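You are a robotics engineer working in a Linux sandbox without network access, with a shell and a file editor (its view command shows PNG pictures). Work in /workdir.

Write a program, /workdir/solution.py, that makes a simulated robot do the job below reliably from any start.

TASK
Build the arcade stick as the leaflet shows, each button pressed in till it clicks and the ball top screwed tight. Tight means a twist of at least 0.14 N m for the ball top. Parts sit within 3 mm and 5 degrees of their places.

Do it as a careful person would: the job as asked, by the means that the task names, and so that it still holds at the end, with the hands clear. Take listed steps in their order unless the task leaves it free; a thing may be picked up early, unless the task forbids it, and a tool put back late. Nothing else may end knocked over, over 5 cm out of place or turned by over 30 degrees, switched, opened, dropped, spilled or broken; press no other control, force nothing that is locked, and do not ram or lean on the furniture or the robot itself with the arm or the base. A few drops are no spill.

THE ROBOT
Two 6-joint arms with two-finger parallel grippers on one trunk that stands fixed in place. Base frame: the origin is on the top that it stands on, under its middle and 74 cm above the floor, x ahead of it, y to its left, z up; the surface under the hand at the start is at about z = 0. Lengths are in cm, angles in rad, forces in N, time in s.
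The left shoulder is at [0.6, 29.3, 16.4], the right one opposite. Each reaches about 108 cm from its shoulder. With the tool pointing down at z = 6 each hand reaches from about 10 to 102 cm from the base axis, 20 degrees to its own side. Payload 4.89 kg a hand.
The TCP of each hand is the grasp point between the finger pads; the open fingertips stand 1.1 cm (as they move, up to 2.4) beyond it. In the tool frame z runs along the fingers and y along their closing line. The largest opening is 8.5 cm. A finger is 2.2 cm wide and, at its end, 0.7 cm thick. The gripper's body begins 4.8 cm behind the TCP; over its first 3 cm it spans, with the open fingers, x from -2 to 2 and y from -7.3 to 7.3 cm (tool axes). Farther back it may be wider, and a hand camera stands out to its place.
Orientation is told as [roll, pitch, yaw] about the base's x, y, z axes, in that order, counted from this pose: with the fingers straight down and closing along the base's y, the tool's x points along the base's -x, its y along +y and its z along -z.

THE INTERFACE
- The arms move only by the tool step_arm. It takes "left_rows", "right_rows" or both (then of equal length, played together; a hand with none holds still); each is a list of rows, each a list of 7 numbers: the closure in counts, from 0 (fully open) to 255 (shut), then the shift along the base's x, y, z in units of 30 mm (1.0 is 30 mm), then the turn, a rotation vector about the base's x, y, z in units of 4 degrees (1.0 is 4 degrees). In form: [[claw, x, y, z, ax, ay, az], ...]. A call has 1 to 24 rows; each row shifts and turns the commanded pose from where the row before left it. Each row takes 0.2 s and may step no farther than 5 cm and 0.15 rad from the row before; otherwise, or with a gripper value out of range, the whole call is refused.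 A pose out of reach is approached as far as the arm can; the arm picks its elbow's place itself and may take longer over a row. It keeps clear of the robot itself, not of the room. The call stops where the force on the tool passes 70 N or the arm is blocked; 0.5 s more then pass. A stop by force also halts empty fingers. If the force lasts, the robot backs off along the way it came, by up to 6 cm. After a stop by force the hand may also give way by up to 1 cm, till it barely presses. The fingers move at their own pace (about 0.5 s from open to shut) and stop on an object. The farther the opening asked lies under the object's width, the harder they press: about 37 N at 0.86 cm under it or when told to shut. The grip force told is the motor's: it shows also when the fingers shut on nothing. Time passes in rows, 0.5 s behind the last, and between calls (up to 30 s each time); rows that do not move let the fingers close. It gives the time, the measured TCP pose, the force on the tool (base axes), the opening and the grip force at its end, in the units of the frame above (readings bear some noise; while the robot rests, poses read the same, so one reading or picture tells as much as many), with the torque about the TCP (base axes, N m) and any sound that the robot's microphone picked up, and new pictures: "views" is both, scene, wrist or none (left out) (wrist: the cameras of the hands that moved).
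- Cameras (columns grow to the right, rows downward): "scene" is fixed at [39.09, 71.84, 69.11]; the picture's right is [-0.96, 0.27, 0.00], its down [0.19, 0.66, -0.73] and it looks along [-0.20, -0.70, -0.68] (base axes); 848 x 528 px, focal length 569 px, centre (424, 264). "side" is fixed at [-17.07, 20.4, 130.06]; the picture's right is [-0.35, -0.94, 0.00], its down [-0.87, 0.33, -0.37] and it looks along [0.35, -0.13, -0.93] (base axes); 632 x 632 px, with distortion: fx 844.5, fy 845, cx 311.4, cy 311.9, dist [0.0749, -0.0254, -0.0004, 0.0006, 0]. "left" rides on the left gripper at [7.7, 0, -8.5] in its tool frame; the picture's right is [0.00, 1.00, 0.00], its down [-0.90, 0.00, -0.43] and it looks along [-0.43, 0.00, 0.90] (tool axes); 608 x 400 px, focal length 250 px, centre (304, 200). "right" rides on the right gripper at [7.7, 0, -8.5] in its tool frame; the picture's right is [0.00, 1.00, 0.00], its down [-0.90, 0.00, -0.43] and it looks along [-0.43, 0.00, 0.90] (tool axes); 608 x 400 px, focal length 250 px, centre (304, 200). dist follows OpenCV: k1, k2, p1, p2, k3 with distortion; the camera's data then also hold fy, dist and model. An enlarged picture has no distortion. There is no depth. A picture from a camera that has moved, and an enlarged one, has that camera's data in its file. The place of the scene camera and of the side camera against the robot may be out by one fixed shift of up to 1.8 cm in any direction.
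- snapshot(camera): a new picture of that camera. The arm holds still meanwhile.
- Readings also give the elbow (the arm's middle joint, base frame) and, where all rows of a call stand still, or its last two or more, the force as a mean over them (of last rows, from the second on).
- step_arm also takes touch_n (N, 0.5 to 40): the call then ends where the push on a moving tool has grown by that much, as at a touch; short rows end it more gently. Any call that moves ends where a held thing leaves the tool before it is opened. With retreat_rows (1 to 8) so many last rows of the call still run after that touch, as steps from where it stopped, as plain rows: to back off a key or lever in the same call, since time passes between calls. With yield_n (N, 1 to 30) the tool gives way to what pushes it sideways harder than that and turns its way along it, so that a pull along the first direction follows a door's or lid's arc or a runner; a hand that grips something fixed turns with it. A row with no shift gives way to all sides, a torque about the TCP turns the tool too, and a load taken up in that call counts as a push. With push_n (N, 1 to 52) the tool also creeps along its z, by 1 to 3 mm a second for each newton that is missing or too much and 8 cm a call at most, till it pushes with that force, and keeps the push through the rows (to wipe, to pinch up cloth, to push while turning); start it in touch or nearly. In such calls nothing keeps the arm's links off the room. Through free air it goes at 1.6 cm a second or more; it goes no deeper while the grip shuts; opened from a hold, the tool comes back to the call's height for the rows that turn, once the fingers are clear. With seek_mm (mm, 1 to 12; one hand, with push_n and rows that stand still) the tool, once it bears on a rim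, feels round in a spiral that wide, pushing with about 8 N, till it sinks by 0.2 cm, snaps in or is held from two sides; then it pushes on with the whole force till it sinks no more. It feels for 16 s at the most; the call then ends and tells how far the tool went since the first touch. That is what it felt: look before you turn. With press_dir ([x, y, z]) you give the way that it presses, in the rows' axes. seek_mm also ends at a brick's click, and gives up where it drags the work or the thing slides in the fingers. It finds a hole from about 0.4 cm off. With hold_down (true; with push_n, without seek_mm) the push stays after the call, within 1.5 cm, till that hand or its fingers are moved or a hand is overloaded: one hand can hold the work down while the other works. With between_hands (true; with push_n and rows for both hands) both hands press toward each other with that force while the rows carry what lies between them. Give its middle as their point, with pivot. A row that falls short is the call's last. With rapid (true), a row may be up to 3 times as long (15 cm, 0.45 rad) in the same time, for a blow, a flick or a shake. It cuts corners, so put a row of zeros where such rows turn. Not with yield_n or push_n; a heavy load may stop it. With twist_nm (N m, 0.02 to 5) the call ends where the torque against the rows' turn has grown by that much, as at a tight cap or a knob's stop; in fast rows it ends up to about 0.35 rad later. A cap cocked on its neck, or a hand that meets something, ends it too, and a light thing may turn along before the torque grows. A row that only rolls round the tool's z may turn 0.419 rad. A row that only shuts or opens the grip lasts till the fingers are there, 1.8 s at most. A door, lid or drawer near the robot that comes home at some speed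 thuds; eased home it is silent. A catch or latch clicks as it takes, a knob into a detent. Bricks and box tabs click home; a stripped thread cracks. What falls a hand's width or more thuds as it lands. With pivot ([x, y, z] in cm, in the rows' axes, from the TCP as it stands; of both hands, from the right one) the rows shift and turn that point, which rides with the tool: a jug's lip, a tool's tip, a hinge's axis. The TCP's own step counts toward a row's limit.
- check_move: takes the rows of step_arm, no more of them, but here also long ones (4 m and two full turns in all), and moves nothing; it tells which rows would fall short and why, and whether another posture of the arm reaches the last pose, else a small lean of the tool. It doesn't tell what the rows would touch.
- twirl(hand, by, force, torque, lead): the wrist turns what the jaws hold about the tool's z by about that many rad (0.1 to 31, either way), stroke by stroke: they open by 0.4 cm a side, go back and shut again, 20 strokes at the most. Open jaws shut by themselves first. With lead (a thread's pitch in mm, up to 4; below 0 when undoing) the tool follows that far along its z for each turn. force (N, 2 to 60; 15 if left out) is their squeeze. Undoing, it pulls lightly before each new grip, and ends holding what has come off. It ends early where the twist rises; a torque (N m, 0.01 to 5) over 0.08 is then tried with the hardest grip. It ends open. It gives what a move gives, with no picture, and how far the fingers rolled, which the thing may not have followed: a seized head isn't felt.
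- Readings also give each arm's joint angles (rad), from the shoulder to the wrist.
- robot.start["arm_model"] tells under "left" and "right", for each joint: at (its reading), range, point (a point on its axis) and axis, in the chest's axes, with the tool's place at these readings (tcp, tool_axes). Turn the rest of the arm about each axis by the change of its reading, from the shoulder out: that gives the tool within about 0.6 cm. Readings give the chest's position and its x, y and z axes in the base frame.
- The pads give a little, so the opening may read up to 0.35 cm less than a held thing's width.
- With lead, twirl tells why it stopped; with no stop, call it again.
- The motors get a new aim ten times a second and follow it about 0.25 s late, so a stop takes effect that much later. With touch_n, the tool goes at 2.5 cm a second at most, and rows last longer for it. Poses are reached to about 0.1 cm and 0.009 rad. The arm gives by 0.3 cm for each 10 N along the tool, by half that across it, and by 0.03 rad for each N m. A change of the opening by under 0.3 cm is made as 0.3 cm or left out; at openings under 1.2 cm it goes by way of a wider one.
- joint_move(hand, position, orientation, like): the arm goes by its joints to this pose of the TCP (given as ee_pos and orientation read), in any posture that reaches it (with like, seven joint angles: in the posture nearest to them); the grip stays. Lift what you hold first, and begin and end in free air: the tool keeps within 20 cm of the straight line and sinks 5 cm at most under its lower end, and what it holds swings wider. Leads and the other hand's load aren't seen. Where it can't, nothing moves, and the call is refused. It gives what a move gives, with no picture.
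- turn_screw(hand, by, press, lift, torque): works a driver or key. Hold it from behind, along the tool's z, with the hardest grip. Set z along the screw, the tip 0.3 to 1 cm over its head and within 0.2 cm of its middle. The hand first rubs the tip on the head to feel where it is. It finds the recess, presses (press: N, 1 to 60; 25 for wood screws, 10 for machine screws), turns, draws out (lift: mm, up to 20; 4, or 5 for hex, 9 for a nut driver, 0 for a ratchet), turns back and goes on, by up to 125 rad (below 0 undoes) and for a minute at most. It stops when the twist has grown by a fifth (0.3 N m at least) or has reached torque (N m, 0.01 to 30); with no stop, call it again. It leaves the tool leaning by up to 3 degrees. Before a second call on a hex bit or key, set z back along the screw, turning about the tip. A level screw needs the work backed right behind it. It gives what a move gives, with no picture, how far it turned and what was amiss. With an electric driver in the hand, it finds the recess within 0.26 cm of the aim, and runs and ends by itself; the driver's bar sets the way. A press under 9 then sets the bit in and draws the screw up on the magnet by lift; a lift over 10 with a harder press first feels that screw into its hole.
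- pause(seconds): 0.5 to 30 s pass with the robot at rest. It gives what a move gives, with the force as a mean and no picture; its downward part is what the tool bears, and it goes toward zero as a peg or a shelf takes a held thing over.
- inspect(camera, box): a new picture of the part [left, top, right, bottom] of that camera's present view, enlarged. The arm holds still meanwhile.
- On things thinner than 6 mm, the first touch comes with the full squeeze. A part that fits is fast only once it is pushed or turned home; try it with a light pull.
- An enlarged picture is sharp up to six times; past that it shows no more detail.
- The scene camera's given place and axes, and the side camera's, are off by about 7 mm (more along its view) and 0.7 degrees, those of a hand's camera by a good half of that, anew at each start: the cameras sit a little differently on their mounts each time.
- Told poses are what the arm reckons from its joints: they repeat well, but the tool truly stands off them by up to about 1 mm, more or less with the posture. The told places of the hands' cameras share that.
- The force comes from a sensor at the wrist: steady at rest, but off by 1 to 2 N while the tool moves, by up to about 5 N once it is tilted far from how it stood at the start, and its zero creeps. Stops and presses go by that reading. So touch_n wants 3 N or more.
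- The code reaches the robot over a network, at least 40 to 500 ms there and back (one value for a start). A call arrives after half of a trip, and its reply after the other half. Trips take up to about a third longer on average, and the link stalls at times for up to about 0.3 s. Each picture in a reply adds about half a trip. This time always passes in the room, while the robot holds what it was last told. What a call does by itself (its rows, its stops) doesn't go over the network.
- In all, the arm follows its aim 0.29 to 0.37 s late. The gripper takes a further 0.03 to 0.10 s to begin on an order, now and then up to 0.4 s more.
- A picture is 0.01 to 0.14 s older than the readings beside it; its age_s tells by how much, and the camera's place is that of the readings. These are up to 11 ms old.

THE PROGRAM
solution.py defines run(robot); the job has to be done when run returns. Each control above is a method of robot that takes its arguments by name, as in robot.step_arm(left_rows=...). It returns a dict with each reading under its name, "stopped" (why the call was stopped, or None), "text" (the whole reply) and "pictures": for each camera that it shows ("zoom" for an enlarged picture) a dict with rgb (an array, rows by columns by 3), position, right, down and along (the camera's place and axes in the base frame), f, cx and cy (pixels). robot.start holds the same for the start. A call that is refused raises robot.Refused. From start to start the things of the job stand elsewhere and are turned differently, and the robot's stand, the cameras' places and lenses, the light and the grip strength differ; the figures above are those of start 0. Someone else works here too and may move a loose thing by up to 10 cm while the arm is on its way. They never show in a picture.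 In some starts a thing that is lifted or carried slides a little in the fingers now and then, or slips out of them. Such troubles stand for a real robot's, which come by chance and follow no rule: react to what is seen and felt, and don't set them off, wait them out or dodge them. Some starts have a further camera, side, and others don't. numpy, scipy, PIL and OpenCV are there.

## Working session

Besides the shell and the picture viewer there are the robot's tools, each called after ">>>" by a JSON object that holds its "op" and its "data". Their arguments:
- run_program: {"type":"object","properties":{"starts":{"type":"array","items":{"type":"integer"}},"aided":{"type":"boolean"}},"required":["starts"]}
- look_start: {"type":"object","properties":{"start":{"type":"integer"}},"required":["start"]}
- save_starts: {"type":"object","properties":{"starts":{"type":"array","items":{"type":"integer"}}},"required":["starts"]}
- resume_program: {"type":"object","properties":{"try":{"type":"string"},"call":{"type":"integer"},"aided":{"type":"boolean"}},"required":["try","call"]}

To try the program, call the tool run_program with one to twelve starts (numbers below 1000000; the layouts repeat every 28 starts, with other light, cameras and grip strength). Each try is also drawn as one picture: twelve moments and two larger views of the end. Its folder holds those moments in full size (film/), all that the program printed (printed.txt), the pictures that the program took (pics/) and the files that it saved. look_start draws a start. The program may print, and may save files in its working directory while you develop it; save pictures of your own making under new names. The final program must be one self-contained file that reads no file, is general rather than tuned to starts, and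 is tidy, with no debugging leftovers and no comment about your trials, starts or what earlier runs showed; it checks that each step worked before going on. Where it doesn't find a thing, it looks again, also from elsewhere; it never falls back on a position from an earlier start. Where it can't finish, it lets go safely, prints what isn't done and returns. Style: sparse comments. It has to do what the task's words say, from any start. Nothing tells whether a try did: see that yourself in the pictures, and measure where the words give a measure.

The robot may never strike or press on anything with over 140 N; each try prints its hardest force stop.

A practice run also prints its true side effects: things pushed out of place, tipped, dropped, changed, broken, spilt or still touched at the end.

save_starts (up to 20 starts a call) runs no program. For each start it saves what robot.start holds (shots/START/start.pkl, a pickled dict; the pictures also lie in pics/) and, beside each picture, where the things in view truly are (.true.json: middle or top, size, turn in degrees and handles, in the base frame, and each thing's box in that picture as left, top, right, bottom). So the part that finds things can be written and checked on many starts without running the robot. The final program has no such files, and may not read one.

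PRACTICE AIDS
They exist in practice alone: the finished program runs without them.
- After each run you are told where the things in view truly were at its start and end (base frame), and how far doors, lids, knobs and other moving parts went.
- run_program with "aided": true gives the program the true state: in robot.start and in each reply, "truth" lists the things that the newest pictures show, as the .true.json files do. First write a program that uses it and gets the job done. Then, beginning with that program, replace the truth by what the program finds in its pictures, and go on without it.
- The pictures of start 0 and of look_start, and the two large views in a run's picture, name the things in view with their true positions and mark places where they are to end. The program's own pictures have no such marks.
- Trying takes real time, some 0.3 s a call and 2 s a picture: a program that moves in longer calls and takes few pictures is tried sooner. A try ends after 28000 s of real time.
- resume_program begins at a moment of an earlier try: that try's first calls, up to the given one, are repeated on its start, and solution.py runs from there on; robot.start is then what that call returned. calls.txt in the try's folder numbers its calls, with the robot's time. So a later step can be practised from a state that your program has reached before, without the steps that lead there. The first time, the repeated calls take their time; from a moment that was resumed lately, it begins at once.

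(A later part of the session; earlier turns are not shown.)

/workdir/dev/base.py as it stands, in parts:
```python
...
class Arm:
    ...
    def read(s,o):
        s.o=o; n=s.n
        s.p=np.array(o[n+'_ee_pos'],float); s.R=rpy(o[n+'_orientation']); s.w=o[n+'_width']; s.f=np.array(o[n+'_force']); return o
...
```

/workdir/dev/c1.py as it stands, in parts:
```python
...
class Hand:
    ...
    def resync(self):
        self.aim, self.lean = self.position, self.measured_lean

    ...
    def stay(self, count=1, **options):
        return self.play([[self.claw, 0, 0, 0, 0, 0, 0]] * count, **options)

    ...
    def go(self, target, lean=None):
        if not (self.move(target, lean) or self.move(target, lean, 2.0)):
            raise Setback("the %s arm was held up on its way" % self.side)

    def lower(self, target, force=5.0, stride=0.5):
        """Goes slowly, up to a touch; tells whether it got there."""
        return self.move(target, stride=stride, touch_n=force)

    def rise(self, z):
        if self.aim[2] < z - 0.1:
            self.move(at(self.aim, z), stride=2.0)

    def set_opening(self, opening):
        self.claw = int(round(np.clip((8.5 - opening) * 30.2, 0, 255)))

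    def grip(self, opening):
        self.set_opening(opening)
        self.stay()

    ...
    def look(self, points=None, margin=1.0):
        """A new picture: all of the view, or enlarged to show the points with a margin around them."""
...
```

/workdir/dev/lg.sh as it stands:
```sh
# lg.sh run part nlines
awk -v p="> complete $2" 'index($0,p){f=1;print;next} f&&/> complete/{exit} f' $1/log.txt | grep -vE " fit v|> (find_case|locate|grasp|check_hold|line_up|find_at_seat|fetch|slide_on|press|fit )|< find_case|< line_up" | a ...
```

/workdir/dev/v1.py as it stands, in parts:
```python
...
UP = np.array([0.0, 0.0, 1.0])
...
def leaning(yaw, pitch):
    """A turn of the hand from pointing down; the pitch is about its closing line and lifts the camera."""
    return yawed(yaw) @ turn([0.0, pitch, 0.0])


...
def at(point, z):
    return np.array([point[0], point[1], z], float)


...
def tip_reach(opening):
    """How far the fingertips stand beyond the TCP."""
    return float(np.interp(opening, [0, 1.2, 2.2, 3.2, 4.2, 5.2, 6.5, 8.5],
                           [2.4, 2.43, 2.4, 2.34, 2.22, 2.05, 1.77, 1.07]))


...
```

>>> {"op": "run_program", "data": {"starts": [32,45,58,59,60,61], "aided": true}}

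```text
start 32: the program ran to its end; ended at 1796 s after 1476 calls; force stops 0; side effects: none; picture: runs/023_start32/film.png
truly, at the start (base frame, cm): arcade stick case middle [26.8, 8.1, 4.3], turned -86.0 degrees; shaft sleeve middle [26.5, 39.4, 1.6], turned -100.0 degrees; dust washer middle [25.6, 34.1, 1.7], turned -100.0 degrees; large red button middle [31.2, -18.8, 1.9], turned -86.0 degrees; large yellow button middle [31.7, -24.4, 1.9], turned -86.0 degrees; large green button middle [25.0, -13.7, 1.9], turned -86.0 degrees; large blue button middle [25.9, -24.8, 1.9], turned -86.0 degrees; large orange button middle [23.6, -18.9, 1.9], turned 37.0 degrees; large purple button middle [30.8, -13.2, 1.9], turned -86.0 degrees; small white button middle [31.0, 30.3, 1.9], turned -100.0 degrees; small teal button middle [32.0, 36.2, 1.9], turned -100.0 degrees; ball top middle [24.7, 29.0, 2.3], turned -100.0 degrees; button tray middle [28.7, -19.0, 1.5], turned -86.0 degrees; arcade stick leaflet middle [52.8, 1.4, 13.3], turned -78.0 degrees; lever tray middle [28.5, 33.8, 1.5], turned -100.0 degrees; orange t-shirt middle [29.8, -43.0, 3.0], its own corners (two of the hem, then the upper outer ends) [[22.1, -41.0, 0.2], [28.8, -45.9, 0.5], [28.6, -51.6, 0.1], [24.3, -34.1, 0.1]], the middle of its top edge [39.6, -45.5, 0.9], 18% lying open
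truly, at the end (base frame, cm): arcade stick case middle [26.7, 8.2, 4.3], turned -86.0 degrees; shaft sleeve middle [16.2, 38.9, 0.6], turned -72.0 degrees; dust washer middle [23.3, 32.6, 0.8], turned -167.0 degrees; large red button middle [27.6, 7.4, 4.6], turned 135.0 degrees; large yellow button middle [31.7, -24.4, 1.9], turned -86.0 degrees; large green button middle [25.0, -13.7, 1.9], turned -86.0 degrees; large blue button middle [25.9, -24.8, 1.9], turned -86.0 degrees; large orange button middle [23.6, -18.9, 1.9], turned 37.0 degrees; large purple button middle [30.8, -13.2, 1.9], turned -86.0 degrees; small white button middle [32.4, 10.0, 4.6], turned -105.0 degrees; small teal button middle [32.5, 36.4, 1.9], turned -100.0 degrees; ball top middle [25.5, 15.9, 9.4], turned 71.0 degrees; lever tray middle [29.0, 34.0, 1.5], turned -101.0 degrees; arcade stick leaflet middle [52.8, 1.4, 13.3], turned -78.0 degrees; button tray middle [28.7, -19.0, 1.5], turned -86.0 degrees
let go of the small white button
let go of the large red button
let go of the shaft sleeve
the shaft sleeve is out of reach
the shaft sleeve is out of reach
the shaft sleeve is out of reach
the shaft sleeve is out of reach
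the shaft sleeve is out of reach
the shaft sleeve is out of reach
the shaft sleeve is out of reach
the shaft sleeve is out of reach
the shaft sleeve is out of reach
the shaft sleeve is out of reach
the shaft sleeve is out of reach
the shaft sleeve is out of reach
the shaft sleeve is out of reach
gave up on the shaft sleeve
let go of the dust washer
the grip missed the dust washer
the fingers met something beside the dust washer
the grip missed the dust washer
the fingers met something beside the dust washer
the fingers met something beside the dust washer
the fingers met something beside the dust washer
the fingers met something beside the dust washer
the fingers met something beside the dust washer
the fingers met something beside the dust washer
the fingers met something beside the dust washer
the dust washer is out of reach
the fingers met something beside the dust washer
the fingers met something beside the dust washer
gave up on the dust washer
let go of the ball top
the ball top would not go into place
not done: small teal button, large yellow button, large green button, large blue button, large orange button, large purple button, shaft sleeve, dust washer

start 45: the program ran to its end; ended at 1606 s after 903 calls; force stops 0; side effects: none; picture: runs/023_start45/film.png
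truly, at the start (base frame, cm): arcade stick case middle [23.0, 7.1, 4.3], turned 53.0 degrees; shaft sleeve middle [25.0, 38.2, 1.6], turned -90.0 degrees; dust washer middle [25.0, 32.8, 1.7], turned -90.0 degrees; large red button middle [30.6, -19.0, 1.9], turned -90.0 degrees; large yellow button middle [30.6, -24.6, 1.9], turned -90.0 degrees; large green button middle [24.8, -13.4, 1.9], turned -90.0 degrees; large blue button middle [24.8, -24.6, 1.9], turned -90.0 degrees; large orange button middle [24.8, -19.0, 1.9], turned -90.0 degrees; large purple button middle [30.6, -13.4, 1.9], turned -90.0 degrees; small white button middle [31.0, 30.0, 1.9], turned -90.0 degrees; small teal button middle [32.7, 40.2, 1.9], turned 47.0 degrees; ball top middle [25.0, 27.6, 2.3], turned -90.0 degrees; arcade stick leaflet middle [53.9, 7.2, 13.3], turned -88.0 degrees; button tray middle [28.0, -19.0, 1.5], turned -90.0 degrees; lever tray middle [28.0, 33.0, 1.5], turned -90.0 degrees; orange t-shirt middle [29.8, -43.0, 3.0], its own corners (two of the hem, then the upper outer ends) [[22.1, -41.0, 0.2], [28.8, -45.9, 0.5], [28.6, -51.6, 0.1], [24.3, -34.1, 0.1]], the middle of its top edge [39.6, -45.5, 0.9], 18% lying open
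truly, at the end (base frame, cm): arcade stick case middle [22.9, 7.0, 4.3], turned 52.0 degrees; shaft sleeve middle [18.5, 0.4, 6.4], turned -31.0 degrees; dust washer middle [23.6, 1.5, 5.3], turned -153.0 degrees; large red button middle [22.7, 8.1, 4.6], turned -171.0 degrees; large yellow button middle [30.6, -24.6, 1.9], turned -90.0 degrees; large green button middle [24.4, -12.9, 1.9], turned -88.0 degrees; large blue button middle [24.8, -24.6, 1.9], turned -90.0 degrees; large orange button middle [24.4, -19.5, 1.9], turned -86.0 degrees; large purple button middle [33.2, -12.3, 2.0], turned -21.0 degrees; small white button middle [17.4, 9.4, 4.6], turned -88.0 degrees; small teal button middle [32.7, 40.2, 1.9], turned 47.0 degrees; ball top middle [18.6, 0.4, 9.3], turned 103.0 degrees; button tray middle [28.0, -19.0, 1.5], turned -90.0 degrees; arcade stick leaflet middle [53.9, 7.2, 13.3], turned -88.0 degrees; lever tray middle [28.0, 33.0, 1.5], turned -90.0 degrees
truly, parts that move: brown mailer right inner wall turns from 90 (shut) to 0 (open) degrees: 0 at the start, 0 to 0 on the way, 0 at the end
let go of the small white button
let go of the large red button
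let go of the shaft sleeve
let go of the dust washer
the grip missed the dust washer
the grip missed the dust washer
the grip missed the dust washer
the grip missed the dust washer
the grip missed the dust washer
the grip missed the dust washer
the grip missed the dust washer
the grip missed the dust washer
the dust washer is out of reach
the dust washer is out of reach
the grip missed the dust washer
the grip missed the dust washer
the grip missed the dust washer
gave up on the dust washer
let go of the ball top
not done: small teal button, large yellow button, large green button, large blue button, large orange button, large purple button, dust washer

start 58: the program ran to its end; ended at 4114 s after 2842 calls; force stops 0; side effects: none; picture: runs/023_start58/film.png
truly, at the start (base frame, cm): arcade stick case middle [33.3, 5.5, 4.3], turned 90.0 degrees; shaft sleeve middle [28.7, 41.1, 1.6], turned 170.0 degrees; dust washer middle [25.1, 33.0, 1.7], turned -91.0 degrees; large red button middle [30.6, -19.0, 1.9], turned -90.0 degrees; large yellow button middle [30.6, -24.6, 1.9], turned -90.0 degrees; large green button middle [24.8, -13.4, 1.9], turned -90.0 degrees; large blue button middle [24.8, -24.6, 1.9], turned -90.0 degrees; large orange button middle [24.8, -19.0, 1.9], turned -90.0 degrees; large purple button middle [30.6, -13.4, 1.9], turned -90.0 degrees; small white button middle [31.0, 30.0, 1.9], turned -91.0 degrees; small teal button middle [31.2, 36.0, 1.9], turned -91.0 degrees; ball top middle [25.0, 27.8, 2.3], turned -91.0 degrees; button tray middle [28.0, -19.0, 1.5], turned -90.0 degrees; arcade stick leaflet middle [54.1, 7.7, 13.3], turned -89.0 degrees; lever tray middle [28.1, 33.1, 1.5], turned -91.0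 degrees; orange t-shirt middle [29.8, -43.0, 3.0], its own corners (two of the hem, then the upper outer ends) [[22.1, -41.0, 0.2], [28.8, -45.9, 0.5], [28.6, -51.6, 0.1], [24.3, -34.1, 0.1]], the middle of its top edge [39.6, -45.5, 0.9], 18% lying open
truly, at the end (base frame, cm): arcade stick case middle [33.1, 5.5, 4.3], turned 89.0 degrees; shaft sleeve middle [26.0, 36.2, 1.0], turned 107.0 degrees; dust washer middle [20.8, 45.9, 0.1], turned 106.0 degrees; large red button middle [32.3, 6.3, 4.6], turned 89.0 degrees; large yellow button middle [30.6, -24.6, 1.9], turned -90.0 degrees; large green button middle [24.8, -13.4, 1.9], turned -90.0 degrees; large blue button middle [24.8, -24.6, 1.9], turned -90.0 degrees; large orange button middle [22.8, -19.3, 1.9], turned -81.0 degrees; large purple button middle [30.6, -13.4, 1.9], turned -90.0 degrees; small white button middle [27.3, 4.1, 4.6], turned 144.0 degrees; small teal button middle [28.8, 37.4, 1.9], turned -88.0 degrees; ball top middle [33.6, -2.3, 9.4], turned 173.0 degrees; arcade stick leaflet middle [54.1, 7.7, 13.3], turned -89.0 degrees; button tray middle [28.0, -19.0, 1.5], turned -90.0 degrees; lever tray middle [28.1, 33.1, 1.5], turned -91.0 degrees
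let go of the small white button
the fingers met something beside the small white button
the fingers met something beside the small white button
let go of the large red button
the fingers met something beside the shaft sleeve
let go of the shaft sleeve
the grip missed the shaft sleeve
the shaft sleeve is out of reach
the grip missed the shaft sleeve
the shaft sleeve is out of reach
the shaft sleeve is out of reach
the shaft sleeve is out of reach
the shaft sleeve is out of reach
the grip missed the shaft sleeve
the grip missed the shaft sleeve
the shaft sleeve is out of reach
the grip missed the shaft sleeve
the shaft sleeve is out of reach
gave up on the shaft sleeve
let go of the dust washer
the dust washer is out of reach
the dust washer is out of reach
the dust washer is out of reach
the dust washer is out of reach
the dust washer is out of reach
the dust washer is out of reach
the dust washer is out of reach
the dust washer is out of reach
the dust washer is out of reach
the dust washer is out of reach
the dust washer is out of reach
the dust washer is out of reach
the dust washer is out of reach
gave up on the dust washer
let go of the ball top
not done: small teal button, large yellow button, large green button, large blue button, large orange button, large purple button, shaft sleeve, dust washer

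start 59: the program ran to its end; ended at 6721 s after 3259 calls; force stops 0; side effects: none; picture: runs/023_start59/film.png
truly, at the start (base frame, cm): arcade stick case middle [23.3, 3.6, 4.3], turned 175.0 degrees; shaft sleeve middle [29.2, 38.4, 1.6], turned -7.0 degrees; dust washer middle [26.0, 31.2, 1.7], turned -92.0 degrees; large red button middle [30.6, -19.0, 1.9], turned -90.0 degrees; large yellow button middle [30.6, -24.6, 1.9], turned -90.0 degrees; large green button middle [24.8, -13.4, 1.9], turned -90.0 degrees; large blue button middle [24.8, -24.6, 1.9], turned -90.0 degrees; large orange button middle [24.8, -19.0, 1.9], turned -90.0 degrees; large purple button middle [31.7, -13.7, 1.9], turned -123.0 degrees; small white button middle [31.9, 28.2, 1.9], turned -92.0 degrees; small teal button middle [32.1, 34.2, 1.9], turned -92.0 degrees; ball top middle [25.8, 26.0, 2.3], turned -92.0 degrees; arcade stick leaflet middle [54.3, 1.3, 13.3], turned -106.0 degrees; lever tray middle [29.0, 31.3, 1.5], turned -92.0 degrees; button tray middle [28.0, -19.0, 1.5], turned -90.0 degrees; orange t-shirt middle [29.8, -43.0, 3.0], its own corners (two of the hem, then the upper outer ends) [[22.1, -41.0, 0.2], [28.8, -45.9, 0.5], [28.6, -51.6, 0.1], [24.3, -34.1, 0.1]], the middle of its top edge [39.6, -45.5, 0.9], 18% lying open
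truly, at the end (base frame, cm): arcade stick case middle [23.3, 3.6, 4.3], turned 175.0 degrees; shaft sleeve middle [31.1, 3.4, 6.4], turned -51.0 degrees; dust washer middle [42.6, -0.5, 1.8], turned 16.0 degrees; large red button middle [22.4, 2.9, 4.6], turned 42.0 degrees; large yellow button middle [30.7, -24.6, 1.9], turned -91.0 degrees; large green button middle [24.8, -13.4, 1.9], turned -90.0 degrees; large blue button middle [22.8, -26.1, 1.9], turned -100.0 degrees; large orange button middle [24.8, -19.0, 1.9], turned -90.0 degrees; large purple button middle [31.7, -13.7, 1.9], turned -123.0 degrees; small white button middle [24.2, -2.3, 4.6], turned -93.0 degrees; small teal button middle [34.8, 38.4, 1.9], turned -138.0 degrees; ball top middle [31.1, 3.5, 9.3], turned -60.0 degrees; arcade stick leaflet middle [54.3, 1.3, 13.3], turned -106.0 degrees; button tray middle [28.0, -19.0, 1.5], turned -90.0 degrees; lever tray middle [29.0, 31.3, 1.5], turned -92.0 degrees
let go of the small white button
let go of the large red button
let go of the shaft sleeve
the fingers met something beside the shaft sleeve
let go of the dust washer
the dust washer slipped out of the fingers
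the dust washer was not found
the dust washer was not found
the dust washer was not found
the dust washer was not found
the grip missed the dust washer
the dust washer is out of reach
the dust washer was not found
the dust washer was not found
the dust washer is out of reach
the dust washer was not found
the dust washer was not found
the dust washer was not found
gave up on the dust washer
let go of the ball top
not done: small teal button, large yellow button, large green button, large blue button, large orange button, large purple button, dust washer

start 60: the program ran to its end; ended at 1632 s after 876 calls; force stops 0; side effects: none; picture: runs/023_start60/film.png
truly, at the start (base frame, cm): arcade stick case middle [26.8, 8.1, 4.3], turned -86.0 degrees; shaft sleeve middle [26.5, 39.4, 1.6], turned -100.0 degrees; dust washer middle [25.6, 34.1, 1.7], turned -100.0 degrees; large red button middle [31.2, -18.8, 1.9], turned -86.0 degrees; large yellow button middle [31.7, -24.4, 1.9], turned -86.0 degrees; large green button middle [25.0, -13.7, 1.9], turned -86.0 degrees; large blue button middle [25.9, -24.8, 1.9], turned -86.0 degrees; large orange button middle [23.6, -18.9, 1.9], turned 37.0 degrees; large purple button middle [30.8, -13.2, 1.9], turned -86.0 degrees; small white button middle [31.0, 30.3, 1.9], turned -100.0 degrees; small teal button middle [32.0, 36.2, 1.9], turned -100.0 degrees; ball top middle [24.7, 29.0, 2.3], turned -100.0 degrees; arcade stick leaflet middle [52.8, 1.4, 13.3], turned -78.0 degrees; lever tray middle [28.5, 33.8, 1.5], turned -100.0 degrees; game board middle [58.0, 23.0, 58.6], turned -90.0 degrees; button tray middle [28.7, -19.0, 1.5], turned -86.0 degrees
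truly, at the end (base frame, cm): arcade stick case middle [26.6, 8.2, 4.3], turned -85.0 degrees; shaft sleeve middle [25.3, 15.9, 6.4], turned -66.0 degrees; dust washer middle [23.3, 32.6, 1.1], turned -132.0 degrees; large red button middle [27.5, 7.5, 4.6], turned 73.0 degrees; large yellow button middle [32.0, -25.0, 1.9], turned -88.0 degrees; large green button middle [22.1, -11.5, 2.3], turned -119.0 degrees; large blue button middle [25.9, -24.8, 1.9], turned -86.0 degrees; large orange button middle [23.7, -18.9, 1.9], turned 37.0 degrees; large purple button middle [30.8, -13.2, 1.9], turned -86.0 degrees; small white button middle [32.3, 10.1, 4.6], turned -99.0 degrees; small teal button middle [32.0, 36.2, 1.9], turned -100.0 degrees; ball top middle [25.3, 15.9, 9.3], turned 20.0 degrees; lever tray middle [28.5, 33.8, 1.5], turned -100.0 degrees; arcade stick leaflet middle [52.8, 1.4, 13.3], turned -78.0 degrees; button tray middle [28.7, -19.0, 1.5], turned -86.0 degrees
let go of the small white button
let go of the large red button
the fingers met something beside the large red button
let go of the shaft sleeve
let go of the dust washer
the dust washer is out of reach
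the dust washer is out of reach
the dust washer is out of reach
the dust washer is out of reach
the dust washer is out of reach
the dust washer is out of reach
the dust washer is out of reach
the dust washer is out of reach
the dust washer is out of reach
the dust washer is out of reach
the dust washer is out of reach
the dust washer is out of reach
the dust washer is out of reach
gave up on the dust washer
let go of the ball top
not done: small teal button, large yellow button, large green button, large blue button, large orange button, large purple button, dust washer

start 61: the program ran to its end; ended at 1911 s after 966 calls; force stops 1, the hardest at 70 N; side effects: none; picture: runs/023_start61/film.png
truly, at the start (base frame, cm): arcade stick case middle [24.8, 6.0, 4.3], turned -102.0 degrees; shaft sleeve middle [25.0, 38.2, 1.6], turned -90.0 degrees; dust washer middle [25.0, 32.8, 1.7], turned -90.0 degrees; large red button middle [30.6, -19.0, 1.9], turned -90.0 degrees; large yellow button middle [30.6, -24.6, 1.9], turned -90.0 degrees; large green button middle [24.8, -13.4, 1.9], turned -90.0 degrees; large blue button middle [24.8, -24.6, 1.9], turned -90.0 degrees; large orange button middle [24.8, -19.0, 1.9], turned -90.0 degrees; large purple button middle [30.6, -13.4, 1.9], turned -90.0 degrees; small white button middle [31.0, 30.0, 1.9], turned -90.0 degrees; small teal button middle [31.8, 36.6, 1.9], turned 125.0 degrees; ball top middle [25.0, 27.6, 2.3], turned -90.0 degrees; button tray middle [28.0, -19.0, 1.5], turned -90.0 degrees; arcade stick leaflet middle [51.7, -0.3, 13.3], turned -95.0 degrees; orange t-shirt middle [29.8, -43.0, 3.0], its own corners (two of the hem, then the upper outer ends) [[22.1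, -41.0, 0.2], [28.8, -45.9, 0.5], [28.6, -51.6, 0.1], [24.3, -34.1, 0.1]], the middle of its top edge [39.6, -45.5, 0.9], 18% lying open; lever tray middle [28.0, 33.0, 1.5], turned -90.0 degrees
truly, at the end (base frame, cm): arcade stick case middle [24.6, 6.2, 4.3], turned -101.0 degrees; shaft sleeve middle [25.5, 13.9, 6.4], turned 67.0 degrees; dust washer middle [31.0, 11.4, 5.3], turned -112.0 degrees; large red button middle [25.2, 5.2, 4.6], turned 101.0 degrees; large yellow button middle [30.6, -24.6, 1.9], turned -90.0 degrees; large green button middle [24.8, -13.4, 1.9], turned -90.0 degrees; large blue button middle [24.8, -24.6, 1.9], turned -90.0 degrees; large orange button middle [24.8, -19.0, 1.9], turned -90.0 degrees; large purple button middle [30.6, -13.4, 1.9], turned -90.0 degrees; small white button middle [30.6, 6.4, 4.6], turned -77.0 degrees; small teal button middle [31.8, 36.6, 1.9], turned 125.0 degrees; ball top middle [25.5, 13.9, 9.3], turned 28.0 degrees; lever tray middle [28.0, 33.0, 1.5], turned -90.0 degrees; arcade stick leaflet middle [51.7, -0.3, 13.3], turned -95.0 degrees; button tray middle [28.0, -19.0, 1.5], turned -90.0 degrees
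let go of the small white button
let go of the large red button
let go of the shaft sleeve
let go of the dust washer
the right arm was held up on its way
the dust washer is out of reach
the fingers met something beside the dust washer
the dust washer is out of reach
the right arm was held up on its way
the dust washer is out of reach
the grip missed the dust washer
the grip missed the dust washer
the grip missed the dust washer
the grip missed the dust washer
the grip missed the dust washer
the grip missed the dust washer
the grip missed the dust washer
gave up on the dust washer
let go of the ball top
not done: small teal button, large yellow button, large green button, large blue button, large orange button, large purple button, dust washer
```

```bash
cd /workdir && for s in 45 61; do W=170 sh dev/lg.sh runs/023_start$s "dust" 900 | grep -E "SETB|< examine|< set_down|choose|touch|< grasp" | head -22; echo; done; grep -A8 -m1 "" /dev/null
```

```text
331 490 choose [24.83 32.85 3.65] rpy [ 0. 0. -0.6] room 0.59 wrist z 28
336 498 {'touch_n': 5.0} [24.8, 32.77, 3.58] F [0.5, -0.6, 0.5] w 4.68 g 0.1 []
337 499 < grasp None P([0.01 0. 1.93] ax[-0.005, -0.002, -1.0] yaw145.9)
341 505 SETBACK let go of the dust washer
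362 532 < examine P([23.11 34.67 0.96] ax[-0.43, 0.283, 0.858] yaw146.7) q0.85 n0 TRUE [23.2, 34.7, 1.1] tilt 20 z[0.1, 2.1] yaw 179.0
370 542 choose [23.06 34.7 2.91] rpy [ 0. 0. -0.58] room 1.78 wrist z 27
373 550 {'touch_n': 5.0} [23.06, 34.79, 3.14] F [0.6, -0.6, 3.4] w 4.76 g 0.4 []
374 551 < grasp None P([-0.16 -0. 2.34] ax[0.519, 0.002, -0.855] yaw0.2)
377 554 choose [24.72 1.33 7.94] rpy [0. 0.3 0. ] room 0.19 wrist z 31
380 564 {'touch_n': 5.0} [24.74, 1.38, 7.73] F [-0.5, -0.3, -0.1] w 3.56 g 17.2 ['touch']
382 567 < set_down None P([24.2 1.38 5.45] ax[-0.241, -0.001, 0.971] yaw179.9)
398 587 < examine P([24.24 1.36 5.26] ax[0.0, 0.0, 1.0] yaw-70.1) q0.91 n0 TRUE [24.3, 1.3, 5.3] tilt 0 z[5.2, 5.4] yaw -154.0
399 587 choose [24.24 1.36 7.07] rpy [0. 0. 0.] room -0.37 wrist z 31
405 602 {'touch_n': 5.0} [24.15, 1.34, 7.36] F [-0.2, -0.7, -0.1] w 4.68 g 0.0 ['touch']
407 610 SETBACK the grip missed the dust washer
428 637 < examine P([24.24 1.42 5.25] ax[0.0, 0.0, 1.0] yaw-80.4) q0.91 n0 TRUE [24.3, 1.4, 5.3] tilt 0 z[5.2, 5.4] yaw -154.0
429 637 choose [24.24 1.42 7.07] rpy [ 0. 0. -1.2] room -0.37 wrist z 31
436 656 {'touch_n': 5.0} [24.19, 1.38, 7.35] F [-0.1, -1.0, 1.6] w 4.73 g 0.0 ['touch']
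438 664 SETBACK the grip missed the dust washer
459 692 < examine P([24.21 1.42 5.26] ax[0.0, 0.0, 1.0] yaw-152.9) q0.90 n0 TRUE [24.3, 1.4, 5.3] tilt 0 z[5.2, 5.4] yaw -154.0
460 692 choose [24.21 1.42 7.07] rpy [0. 0. 1.] room -0.37 wrist z 31
466 707 {'touch_n': 5.0} [24.18, 1.43, 7.37] F [0.1, -1.2, 1.3] w 4.65 g 0.0 ['touch']

377 669 choose [24.91 32.82 3.64] rpy [ 0. 0. -0.8] room 1.08 wrist z 28
382 680 {'touch_n': 5.0} [24.98, 32.82, 3.61] F [-0.6, -0.1, 0.5] w 4.64 g 0.1 []
383 681 < grasp None P([0.01 0. 1.99] ax[-0.001, -0.0, -1.0] yaw134.2)
387 688 SETBACK let go of the dust washer
407 723 < examine P([23. 32.25 1.25] ax[-0.46, -0.097, 0.882] yaw-168.0) q0.78 n0 TRUE [23.0, 32.3, 1.3] tilt 28 z[0.1, 2.5] yaw -98.0
416 737 choose [22.15 32.08 3.02] rpy [-0. -0.45 0.21] room -0.65 wrist z 23
419 746 SETBACK the right arm was held up on its way
439 779 < examine P([22.98 32.23 1.2 ] ax[-0.46, -0.098, 0.883] yaw-168.0) q0.76 n0 TRUE [23.0, 32.3, 1.3] tilt 28 z[0.1, 2.5] yaw -98.0
457 819 SETBACK the dust washer is out of reach
477 853 < examine P([23.07 32.28 1.25] ax[-0.457, -0.101, 0.884] yaw-167.5) q0.68 n0 TRUE [23.0, 32.3, 1.3] tilt 28 z[0.1, 2.5] yaw -98.0
483 853 choose [24.06 32.49 2.88] rpy [0. 0.6 0.22] room -0.74 wrist z 23
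488 874 {'touch_n': 5.0} [24.03, 32.55, 4.43] F [0.1, 0.6, 0.9] w 4.61 g 0.1 ['touch']
488 874 SETBACK the fingers met something beside the dust washer
508 907 < examine P([23.08 32.26 1.25] ax[-0.461, -0.097, 0.882] yaw-168.1) q0.71 n0 TRUE [23.0, 32.2, 1.3] tilt 28 z[0.1, 2.5] yaw -98.0
514 929 SETBACK the dust washer is out of reach
533 960 < examine P([23. 32.23 1.21] ax[-0.46, -0.097, 0.882] yaw-168.2) q0.76 n0 TRUE [23.0, 32.2, 1.3] tilt 28 z[0.1, 2.5] yaw -98.0
535 960 choose [22.16 32.06 2.98] rpy [ 0. -0.45 0.21] room -0.67 wrist z 23
539 976 SETBACK the right arm was held up on its way
559 1009 < examine P([23. 32.23 1.23] ax[-0.461, -0.097, 0.882] yaw-168.1) q0.77 n0 TRUE [23.0, 32.2, 1.3] tilt 28 z[0.1, 2.5] yaw -98.0
566 1031 SETBACK the dust washer is out of reach
585 1062 < examine P([23.14 32.27 1.37] ax[-0.464, -0.099, 0.88] yaw-167.9) q0.75 n0 TRUE [23.0, 32.2, 1.3] tilt 28 z[0.1, 2.5] yaw -98.0
591 1062 choose [24.13 32.48 3. ] rpy [0. 0.6 0.21] room -0.76 wrist z 23
```

```bash
cd /workdir && for s in 32 59 60; do W=170 sh dev/lg.sh runs/023_start$s "dust" 900 | grep -E "SETB|< examine|< set_down|choose|touch|< grasp" | sed -n 4,16p; echo; done
```

```text
822 733 SETBACK let go of the dust washer
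843 757 < examine P([22.63 32.29 0.94] ax[0.231, -0.046, 0.972] yaw-11.2) q0.85 n0 TRUE [22.5, 32.3, 0.9] tilt 13 z[0.2, 1.5] yaw -164.0
853 766 choose [22.65 32.28 2.9 ] rpy [ 0. 0. -0.59] room 0.72 wrist z 27
856 776 {'touch_n': 5.0} [22.65, 32.34, 3.75] F [-0.5, -0.5, 0.3] w 4.64 g 0.1 ['touch']
858 779 SETBACK the grip missed the dust washer
879 803 < examine P([22.67 32.32 0.9 ] ax[0.227, -0.046, 0.973] yaw-11.4) q0.84 n0 TRUE [22.5, 32.3, 0.9] tilt 12 z[0.2, 1.5] yaw -164.0
881 803 choose [22.7 32.32 2.87] rpy [ 0. 0. -1.38] room 0.69 wrist z 27
885 817 {'touch_n': 5.0} [22.69, 32.35, 4.2] F [-1.7, -0.5, 1.5] w 4.67 g 0.0 ['touch']
885 817 SETBACK the fingers met something beside the dust washer
906 843 < examine P([22.74 32.34 0.93] ax[0.228, -0.047, 0.972] yaw-11.7) q0.86 n0 TRUE [22.6, 32.4, 0.9] tilt 12 z[0.2, 1.5] yaw -164.0
907 843 choose [22.76 32.33 2.89] rpy [ 0. 0. -0.6] room 0.71 wrist z 27
911 856 {'touch_n': 5.0} [22.75, 32.39, 3.74] F [-3.1, -0.5, 1.3] w 4.64 g 0.1 ['touch']
913 859 SETBACK the grip missed the dust washer

392 661 SETBACK let go of the dust washer
413 689 < examine P([21.6 40.35 1.01] ax[-0.375, 0.133, 0.917] yaw160.4) q0.92 n0 TRUE [21.7, 40.4, 0.8] tilt 23 z[-0.3, 2.0] yaw 41.0
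421 700 choose [21.56 40.36 2.97] rpy [0. 0. 2.8] room 5.94 wrist z 27
424 713 {'touch_n': 5.0} [21.59, 40.41, 2.86] F [-0.3, 0.3, 0.4] w 4.65 g 0.0 []
425 714 < grasp None P([ 0.02 -0. 1.86] ax[-0.399, 0.004, -0.917] yaw179.8)
427 716 choose [30.36 3.47 8.12] rpy [ 0. -0.41 0. ] room 0.37 wrist z 28
428 722 SETBACK the dust washer slipped out of the fingers
449 752 < examine P([23.85 -2.82 5.58] ax[-0.123, 0.327, 0.937] yaw110.7) q0.24 n0 TRUE [42.6, -0.5, 1.8] tilt 90 z[-0.7, 4.4] yaw 16.0
467 789 < examine P([23. 6.68 6.13] ax[0.427, 0.432, 0.794] yaw45.3) q0.25 n0 TRUE [42.6, -0.5, 1.8] tilt 90 z[-0.7, 4.4] yaw 16.0
483 824 < examine P([24.33 23.61 2.05] ax[-0.033, -0.882, 0.47] yaw-92.1) q0.32 n0 TRUE [42.6, -0.5, 1.8] tilt 90 z[-0.7, 4.4] yaw 16.0
506 869 < examine P([22.6 2.79 7.3 ] ax[-0.461, -0.427, 0.778] yaw-133.7) q0.00 n0 TRUE [42.6, -0.5, 1.8] tilt 90 z[-0.7, 4.4] yaw 16.0
522 903 < examine P([16.05 6.28 6.21] ax[-0.453, 0.003, 0.891] yaw179.6) q0.23 n0 TRUE [42.6, -0.5, 1.8] tilt 90 z[-0.7, 4.4] yaw 16.0
537 935 < examine P([ 29.58 -11.42 2.6 ] ax[0.004, 0.839, 0.544] yaw89.7) q0.42 n0 TRUE [42.6, -0.5, 1.8] tilt 90 z[-0.7, 4.4] yaw 16.0

393 611 SETBACK let go of the dust washer
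413 639 < examine P([23.51 32.64 1.08] ax[-0.329, -0.145, 0.933] yaw-156.3) q0.73 n0 TRUE [23.4, 32.6, 1.1] tilt 20 z[0.2, 2.1] yaw -132.0
437 681 SETBACK the dust washer is out of reach
457 708 < examine P([23.43 32.59 1.07] ax[-0.326, -0.148, 0.934] yaw-155.6) q0.80 n0 TRUE [23.4, 32.6, 1.1] tilt 20 z[0.2, 2.1] yaw -132.0
463 727 SETBACK the dust washer is out of reach
482 755 < examine P([23.52 32.61 1.05] ax[-0.327, -0.146, 0.934] yaw-155.9) q0.73 n0 TRUE [23.4, 32.6, 1.1] tilt 20 z[0.2, 2.1] yaw -132.0
488 776 SETBACK the dust washer is out of reach
507 801 < examine P([23.43 32.57 1.05] ax[-0.324, -0.148, 0.935] yaw-155.5) q0.80 n0 TRUE [23.4, 32.6, 1.1] tilt 20 z[0.2, 2.1] yaw -132.0
513 820 SETBACK the dust washer is out of reach
532 846 < examine P([23.5 32.63 1.05] ax[-0.327, -0.146, 0.934] yaw-155.9) q0.72 n0 TRUE [23.4, 32.6, 1.1] tilt 20 z[0.2, 2.1] yaw -132.0
538 867 SETBACK the dust washer is out of reach
558 896 < examine P([24.2 41.75 2.03] ax[-0.819, 0.141, 0.556] yaw170.2) q0.30 n0 TRUE [23.4, 32.6, 1.1] tilt 20 z[0.2, 2.1] yaw -132.0
566 916 < examine P([23.42 32.59 1.05] ax[-0.324, -0.147, 0.935] yaw-155.5) q0.81 n0 TRUE [23.4, 32.6, 1.1] tilt 20 z[0.2, 2.1] yaw -132.0
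```

```bash
cd /workdir && sed -n '404,409p' runs/023_start45/calls.txt | cut -c1-200; cp solution.py /tmp/sol_drop.py; cat > solution.py <<'P'
import numpy as np, cv2
def run(robot):
    def st(rows, tag, **k):
        o = robot.step_arm(right_rows=rows, **k)
        t = [x for x in (o.get("truth") or []) if x["name"] == "dust washer"]
        print(tag, o["right_ee_pos"], "F", o["right_force"], "w", o["right_width"], "g", o["right_gripper_force"], o["stopped"] and "stop", t and (t[0]["centre"], t[0]["tilt"]))
        return o
    c = lambda w: int(round((8.5 - w) * 30.2))
    n = 0
    for dz in (0.15, 0.0, -0.15, -0.35):
        st([[c(4.7), 0, 0, dz / 3, 0, 0, 0]], "dz %.2f" % dz)
        for w in (4.1, 3.6, 2.9):
            o = st([[c(w), 0, 0, 0, 0, 0, 0]], " w%.1f" % w)
        p = robot.inspect(camera="right", box=[204, 180, 404, 312])
        cv2.imwrite("e%d.png" % n, p["pictures"]["zoom"]["rgb"][..., ::-1]); n += 1
        if abs(o["right_width"] - 3.7) < 0.3:
            st([[c(2.9), 0, 0, 0.3, 0, 0, 0]] * 3, "lift", views="wrist")
            st([[c(2.9), 0, 0, -0.3, 0, 0, 0]] * 3, "back")
        st([[c(4.7), 0, 0, 0, 0, 0, 0]], "open")
        robot.step_arm(right_rows=[[c(4.7), 0, 0, -dz / 3, 0, 0, 0]])
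P
```

```text
404 600.2 s step_arm
405 602.3 s step_arm
406 608.1 s step_arm
407 609.6 s step_arm
408 611.2 s step_arm
409 612.7 s step_arm
```

>>> {"op": "resume_program", "data": {"try": "023_start45", "call": 405, "aided": true}}

```text
start 45: the program ran to its end; ended at 641 s after 28 calls; force stops 0; side effects: none; picture: runs/024_start45/film.png
truly, at the start (base frame, cm): arcade stick case middle [23.0, 7.1, 4.3], turned 53.0 degrees; shaft sleeve middle [25.0, 38.2, 1.6], turned -90.0 degrees; dust washer middle [25.0, 32.8, 1.7], turned -90.0 degrees; large red button middle [30.6, -19.0, 1.9], turned -90.0 degrees; large yellow button middle [30.6, -24.6, 1.9], turned -90.0 degrees; large green button middle [24.8, -13.4, 1.9], turned -90.0 degrees; large blue button middle [24.8, -24.6, 1.9], turned -90.0 degrees; large orange button middle [24.8, -19.0, 1.9], turned -90.0 degrees; large purple button middle [30.6, -13.4, 1.9], turned -90.0 degrees; small white button middle [31.0, 30.0, 1.9], turned -90.0 degrees; small teal button middle [32.7, 40.2, 1.9], turned 47.0 degrees; ball top middle [25.0, 27.6, 2.3], turned -90.0 degrees; arcade stick leaflet middle [53.9, 7.2, 13.3], turned -88.0 degrees; button tray middle [28.0, -19.0, 1.5], turned -90.0 degrees; lever tray middle [28.0, 33.0, 1.5], turned -90.0 degrees; orange t-shirt middle [29.8, -43.0, 3.0], its own corners (two of the hem, then the upper outer ends) [[22.1, -41.0, 0.2], [28.8, -45.9, 0.5], [28.6, -51.6, 0.1], [24.3, -34.1, 0.1]], the middle of its top edge [39.6, -45.5, 0.9], 18% lying open
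truly, at the end (base frame, cm): arcade stick case middle [23.0, 7.1, 4.3], turned 53.0 degrees; shaft sleeve middle [18.7, 0.6, 6.4], turned -31.0 degrees; dust washer middle [24.4, 1.4, 5.3], turned -157.0 degrees; large red button middle [22.9, 8.2, 4.6], turned -171.0 degrees; large yellow button middle [30.6, -24.6, 1.9], turned -90.0 degrees; large green button middle [24.4, -12.9, 1.9], turned -88.0 degrees; large blue button middle [24.8, -24.6, 1.9], turned -90.0 degrees; large orange button middle [24.4, -19.5, 1.9], turned -86.0 degrees; large purple button middle [33.2, -12.3, 2.0], turned -21.0 degrees; small white button middle [17.5, 9.5, 4.6], turned -88.0 degrees; small teal button middle [32.7, 40.2, 1.9], turned 47.0 degrees; ball top middle [25.0, 27.6, 2.3], turned -90.0 degrees; button tray middle [28.0, -19.0, 1.5], turned -90.0 degrees; arcade stick leaflet middle [53.9, 7.2, 13.3], turned -88.0 degrees; lever tray middle [28.0, 33.0, 1.5], turned -90.0 degrees; orange t-shirt middle [29.8, -43.0, 3.0], its own corners (two of the hem, then the upper outer ends) [[22.1, -41.0, 0.2], [28.8, -45.9, 0.5], [28.6, -51.6, 0.1], [24.3, -34.1, 0.1]], the middle of its top edge [39.6, -45.5, 0.9], 18% lying open
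truly, parts that move: brown mailer right inner wall turns from 90 (shut) to 0 (open) degrees: 0 at the start, 0 to 0 on the way, 0 at the end
dz 0.15 [24.17, 1.34, 7.45] F [0.0, -0.3, 0.2] w 4.68 g 0.0 None ([24.3, 1.3, 5.3], 0)
 w4.1 [24.17, 1.35, 7.44] F [0.0, -0.3, 0.3] w 4.09 g 0.1 None ([24.3, 1.3, 5.3], 0)
 w3.6 [24.18, 1.37, 7.49] F [0.2, 0.3, 1.2] w 3.61 g 0.3 None ([24.3, 1.3, 5.3], 0)
 w2.9 [24.16, 1.4, 7.75] F [-1.0, -0.4, 6.2] w 2.97 g 1.5 None ([24.3, 1.5, 5.3], 0)
open [24.16, 1.4, 7.76] F [0.0, -0.1, -0.1] w 4.65 g 0.0 None ([24.3, 1.5, 5.3], 0)
dz 0.00 [24.24, 1.34, 7.37] F [-0.3, -0.3, 0.7] w 4.65 g 0.2 None ([24.3, 1.5, 5.3], 0)
 w4.1 [24.22, 1.34, 7.43] F [-0.5, -1.0, 4.0] w 4.09 g 0.1 None ([24.3, 1.3, 5.3], 0)
 w3.6 [24.25, 1.31, 7.66] F [0.4, -1.7, 2.3] w 3.64 g 0.1 stop ([24.3, 1.5, 5.3], 0)
 w2.9 [24.25, 1.36, 7.77] F [0.0, -0.1, 4.7] w 2.91 g 1.8 None ([24.3, 1.5, 5.3], 0)
open [24.24, 1.36, 7.78] F [0.1, -0.7, 0.1] w 4.65 g 0.1 None ([24.3, 1.5, 5.3], 0)
dz -0.15 [24.25, 1.35, 7.42] F [0.5, -0.9, 0.0] w 4.65 g 0.0 None ([24.3, 1.5, 5.3], 0)
 w4.1 [24.25, 1.36, 7.43] F [0.7, -0.5, 0.3] w 4.03 g 0.2 None ([24.3, 1.5, 5.3], 0)
 w3.6 [24.25, 1.37, 7.52] F [0.6, -0.8, 2.2] w 3.56 g 0.4 None ([24.3, 1.4, 5.3], 1)
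 w2.9 [24.27, 1.38, 7.71] F [0.1, -1.2, 6.7] w 3.11 g 5.7 None ([24.4, 1.5, 5.4], 3)
open [24.26, 1.36, 7.74] F [0.5, -0.7, 0.3] w 4.68 g 0.1 None ([24.3, 1.6, 5.3], 0)
dz -0.35 [24.21, 1.3, 7.35] F [-1.0, -1.0, 3.9] w 4.73 g 0.7 None ([24.3, 1.6, 5.3], 0)
 w4.1 [24.21, 1.35, 7.44] F [-1.2, -1.0, 5.7] w 4.09 g 0.1 None ([24.3, 1.5, 5.3], 0)
 w3.6 [24.24, 1.32, 7.5] F [-0.3, -0.5, 6.0] w 3.64 g 0.6 None ([24.4, 1.4, 5.3], 0)
 w2.9 [24.27, 1.38, 7.74] F [-1.4, -3.3, 14.1] w 3.0 g 3.0 None ([24.4, 1.3, 5.3], 0)
open [24.27, 1.37, 7.77] F [0.4, -0.4, -0.1] w 4.65 g 0.1 None ([24.4, 1.4, 5.3], 0)
```

```bash
cd /workdir && cat dev/v1.py dev/v2.py dev/c1.py > solution.py && cat >> solution.py <<'P'

def run(robot):
    h = Hand(robot, "right")
    h.set_opening(4.7)
    def tr():
        o = robot.snapshot(camera="right")
        t = [x for x in (o.get("truth") or []) if x["name"] == "dust washer"]
        return (np.array(t[0]["centre"]), t[0]["tilt"]) if t else None
    def rep(tag):
        o = robot.pause(seconds=0.5)
        print(tag, o["right_ee_pos"], "F", o["right_force"], "w", o["right_width"], "g", o["right_gripper_force"], tr())
    n = 0
    for pitch, push in ((0.0, 30), (0.25, 0), (0.6, 0), (0.9, 0), (0.9, 15), (1.1, 0)):
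        h.set_opening(4.7); h.rise(13)
        lean = leaning(-1.0 if pitch else 0, pitch)
        h.go(at(h.aim, 13), lean)
        c = tr()[0]
        low = -np.sign(lean[2, 0]) * lean[:, 0] * 1.0 if pitch else np.zeros(3)
        tcp = at(c, 5.2) - low + tip_reach(3.8) * lean[:, 2]
        h.go(at(tcp, 12)); h.go(tcp + UP); h.lower(tcp - 0.5 * UP, 5, 0.1)
        h.set_opening(3.1)
        if push: h.stay(4, push_n=push, press_dir=[0, 0, -1]); h.resync()
        else: h.stay()
        rep("p%.2f push%d" % (pitch, push))
        cv2.imwrite("e%d.png" % n, h.look(c, 3.5).rgb[..., ::-1]); n += 1
        if h.opening > 3.3:
            z = h.position.copy(); h.resync(); h.rise(h.aim[2] + 1.5); rep("  lifted"); h.lower(z)
        h.grip(4.7)
P
```

```text
(no output)
```

>>> {"op": "resume_program", "data": {"try": "023_start45", "call": 405, "aided": true}}

```text
start 45: the program crashed; ended at 602 s after 0 calls; force stops 0; side effects: stick case is still touched; picture: runs/025_start45/film.png
truly, at the start (base frame, cm): arcade stick case middle [23.0, 7.1, 4.3], turned 53.0 degrees; shaft sleeve middle [25.0, 38.2, 1.6], turned -90.0 degrees; dust washer middle [25.0, 32.8, 1.7], turned -90.0 degrees; large red button middle [30.6, -19.0, 1.9], turned -90.0 degrees; large yellow button middle [30.6, -24.6, 1.9], turned -90.0 degrees; large green button middle [24.8, -13.4, 1.9], turned -90.0 degrees; large blue button middle [24.8, -24.6, 1.9], turned -90.0 degrees; large orange button middle [24.8, -19.0, 1.9], turned -90.0 degrees; large purple button middle [30.6, -13.4, 1.9], turned -90.0 degrees; small white button middle [31.0, 30.0, 1.9], turned -90.0 degrees; small teal button middle [32.7, 40.2, 1.9], turned 47.0 degrees; ball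 top middle [25.0, 27.6, 2.3], turned -90.0 degrees; arcade stick leaflet middle [53.9, 7.2, 13.3], turned -88.0 degrees; button tray middle [28.0, -19.0, 1.5], turned -90.0 degrees; lever tray middle [28.0, 33.0, 1.5], turned -90.0 degrees; orange t-shirt middle [29.8, -43.0, 3.0], its own corners (two of the hem, then the upper outer ends) [[22.1, -41.0, 0.2], [28.8, -45.9, 0.5], [28.6, -51.6, 0.1], [24.3, -34.1, 0.1]], the middle of its top edge [39.6, -45.5, 0.9], 18% lying open
truly, at the end (base frame, cm): arcade stick case middle [23.0, 7.1, 4.3], turned 53.0 degrees; shaft sleeve middle [18.7, 0.6, 6.4], turned -31.0 degrees; dust washer middle [24.3, 1.3, 5.3], turned -154.0 degrees; large red button middle [22.9, 8.2, 4.6], turned -171.0 degrees; large yellow button middle [30.6, -24.6, 1.9], turned -90.0 degrees; large green button middle [24.4, -12.9, 1.9], turned -88.0 degrees; large blue button middle [24.8, -24.6, 1.9], turned -90.0 degrees; large orange button middle [24.4, -19.5, 1.9], turned -86.0 degrees; large purple button middle [33.2, -12.3, 2.0], turned -21.0 degrees; small white button middle [17.5, 9.5, 4.6], turned -88.0 degrees; small teal button middle [32.7, 40.2, 1.9], turned 47.0 degrees; ball top middle [25.0, 27.6, 2.3], turned -90.0 degrees; button tray middle [28.0, -19.0, 1.5], turned -90.0 degrees; arcade stick leaflet middle [53.9, 7.2, 13.3], turned -88.0 degrees; lever tray middle [28.0, 33.0, 1.5], turned -90.0 degrees; orange t-shirt middle [29.8, -43.0, 3.0], its own corners (two of the hem, then the upper outer ends) [[22.1, -41.0, 0.2], [28.8, -45.9, 0.5], [28.6, -51.6, 0.1], [24.3, -34.1, 0.1]], the middle of its top edge [39.6, -45.5, 0.9], 18% lying open
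Traceback (most recent call last):
  File "solution.py", line 1316, in run
    h = Hand(robot, "right")
  File "solution.py", line 649, in __init__
    first = View(robot.start["pictures"][side], self.mount, None, self.opening)
                 ~~~~~~~~~~~~~~~~~~~~~~~^^^^^^
KeyError: 'right'
```

```bash
cd /workdir && python3 - <<'P'
s=open('solution.py').read()
s=s.replace('''    h = Hand(robot, "right")
''','''    robot.start["pictures"] = robot.snapshot(camera="right")["pictures"]
    robot.start.setdefault("arm_model", {"right": {"point": [[6, -42, 0]]}})
    h = Hand(robot, "right")
''')
open('solution.py','w').write(s)
P
```

```text
(no output)
```

>>> {"op": "resume_program", "data": {"try": "023_start45", "call": 405, "aided": true}}

```text
start 45: the program ran to its end; ended at 693 s after 83 calls; force stops 0; side effects: stick case is still touched; picture: runs/026_start45/film.png
truly, at the start (base frame, cm): arcade stick case middle [23.0, 7.1, 4.3], turned 53.0 degrees; shaft sleeve middle [25.0, 38.2, 1.6], turned -90.0 degrees; dust washer middle [25.0, 32.8, 1.7], turned -90.0 degrees; large red button middle [30.6, -19.0, 1.9], turned -90.0 degrees; large yellow button middle [30.6, -24.6, 1.9], turned -90.0 degrees; large green button middle [24.8, -13.4, 1.9], turned -90.0 degrees; large blue button middle [24.8, -24.6, 1.9], turned -90.0 degrees; large orange button middle [24.8, -19.0, 1.9], turned -90.0 degrees; large purple button middle [30.6, -13.4, 1.9], turned -90.0 degrees; small white button middle [31.0, 30.0, 1.9], turned -90.0 degrees; small teal button middle [32.7, 40.2, 1.9], turned 47.0 degrees; ball top middle [25.0, 27.6, 2.3], turned -90.0 degrees; arcade stick leaflet middle [53.9, 7.2, 13.3], turned -88.0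 degrees; button tray middle [28.0, -19.0, 1.5], turned -90.0 degrees; lever tray middle [28.0, 33.0, 1.5], turned -90.0 degrees; orange t-shirt middle [29.8, -43.0, 3.0], its own corners (two of the hem, then the upper outer ends) [[22.1, -41.0, 0.2], [28.8, -45.9, 0.5], [28.6, -51.6, 0.1], [24.3, -34.1, 0.1]], the middle of its top edge [39.6, -45.5, 0.9], 18% lying open
truly, at the end (base frame, cm): arcade stick case middle [23.0, 7.1, 4.3], turned 53.0 degrees; shaft sleeve middle [18.7, 0.6, 6.4], turned -31.0 degrees; dust washer middle [24.2, 0.7, 5.3], turned -171.0 degrees; large red button middle [22.9, 8.2, 4.6], turned -171.0 degrees; large yellow button middle [30.6, -24.6, 1.9], turned -90.0 degrees; large green button middle [24.4, -12.9, 1.9], turned -88.0 degrees; large blue button middle [24.8, -24.6, 1.9], turned -90.0 degrees; large orange button middle [24.4, -19.5, 1.9], turned -86.0 degrees; small white button middle [17.5, 9.5, 4.6], turned -88.0 degrees; small teal button middle [32.7, 40.2, 1.9], turned 47.0 degrees; ball top middle [25.0, 27.6, 2.3], turned -90.0 degrees; button tray middle [28.0, -19.0, 1.5], turned -90.0 degrees; arcade stick leaflet middle [53.9, 7.2, 13.3], turned -88.0 degrees; lever tray middle [28.0, 33.0, 1.5], turned -90.0 degrees; orange t-shirt middle [29.8, -43.0, 3.0], its own corners (two of the hem, then the upper outer ends) [[22.1, -41.0, 0.2], [28.8, -45.9, 0.5], [28.6, -51.6, 0.1], [24.3, -34.1, 0.1]], the middle of its top edge [39.6, -45.5, 0.9], 18% lying open
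p0.00 push30 [24.44, 1.45, 7.6] F [-2.9, -3.4, 29.2] w 3.64 g 7.0 (array([24.3,  1.3,  5.3]), 0)
p0.25 push0 [24.16, 1.75, 7.92] F [1.6, -0.2, 3.0] w 3.11 g 0.0 (array([24.1,  1.2,  5.3]), 0)
p0.60 push0 [24.3, 0.68, 7.76] F [1.7, -0.5, 5.0] w 3.56 g 19.1 (array([24. ,  1.1,  5.3]), 0)
  lifted [24.3, 0.67, 9.07] F [1.2, -0.8, 0.2] w 3.11 g 0.1 (array([24.1,  0.7,  5.3]), 0)
p0.90 push0 [24.75, -0.22, 7.51] F [1.9, -0.8, 4.0] w 3.53 g 19.4 (array([24.2,  0.7,  5.3]), 0)
  lifted [24.73, -0.24, 8.88] F [2.6, 0.3, 0.2] w 3.53 g 19.6 (array([24.1,  0.7,  6.7]), 0)
p0.90 push15 [24.78, -0.32, 7.49] F [2.1, -2.6, 14.6] w 3.53 g 19.5 (array([24.2,  0.7,  5.3]), 0)
  lifted [24.71, -0.27, 8.55] F [2.9, 0.6, 0.0] w 3.53 g 19.9 (array([24.1,  0.7,  6.4]), 1)
p1.10 push0 [25.07, -0.64, 7.23] F [2.5, 0.2, 5.0] w 3.53 g 20.1 (array([24.2,  0.7,  5.3]), 0)
  lifted [25.04, -0.63, 8.69] F [3.4, 0.1, -0.1] w 3.53 g 20.4 (array([24.2,  0.7,  6.8]), 0)
```

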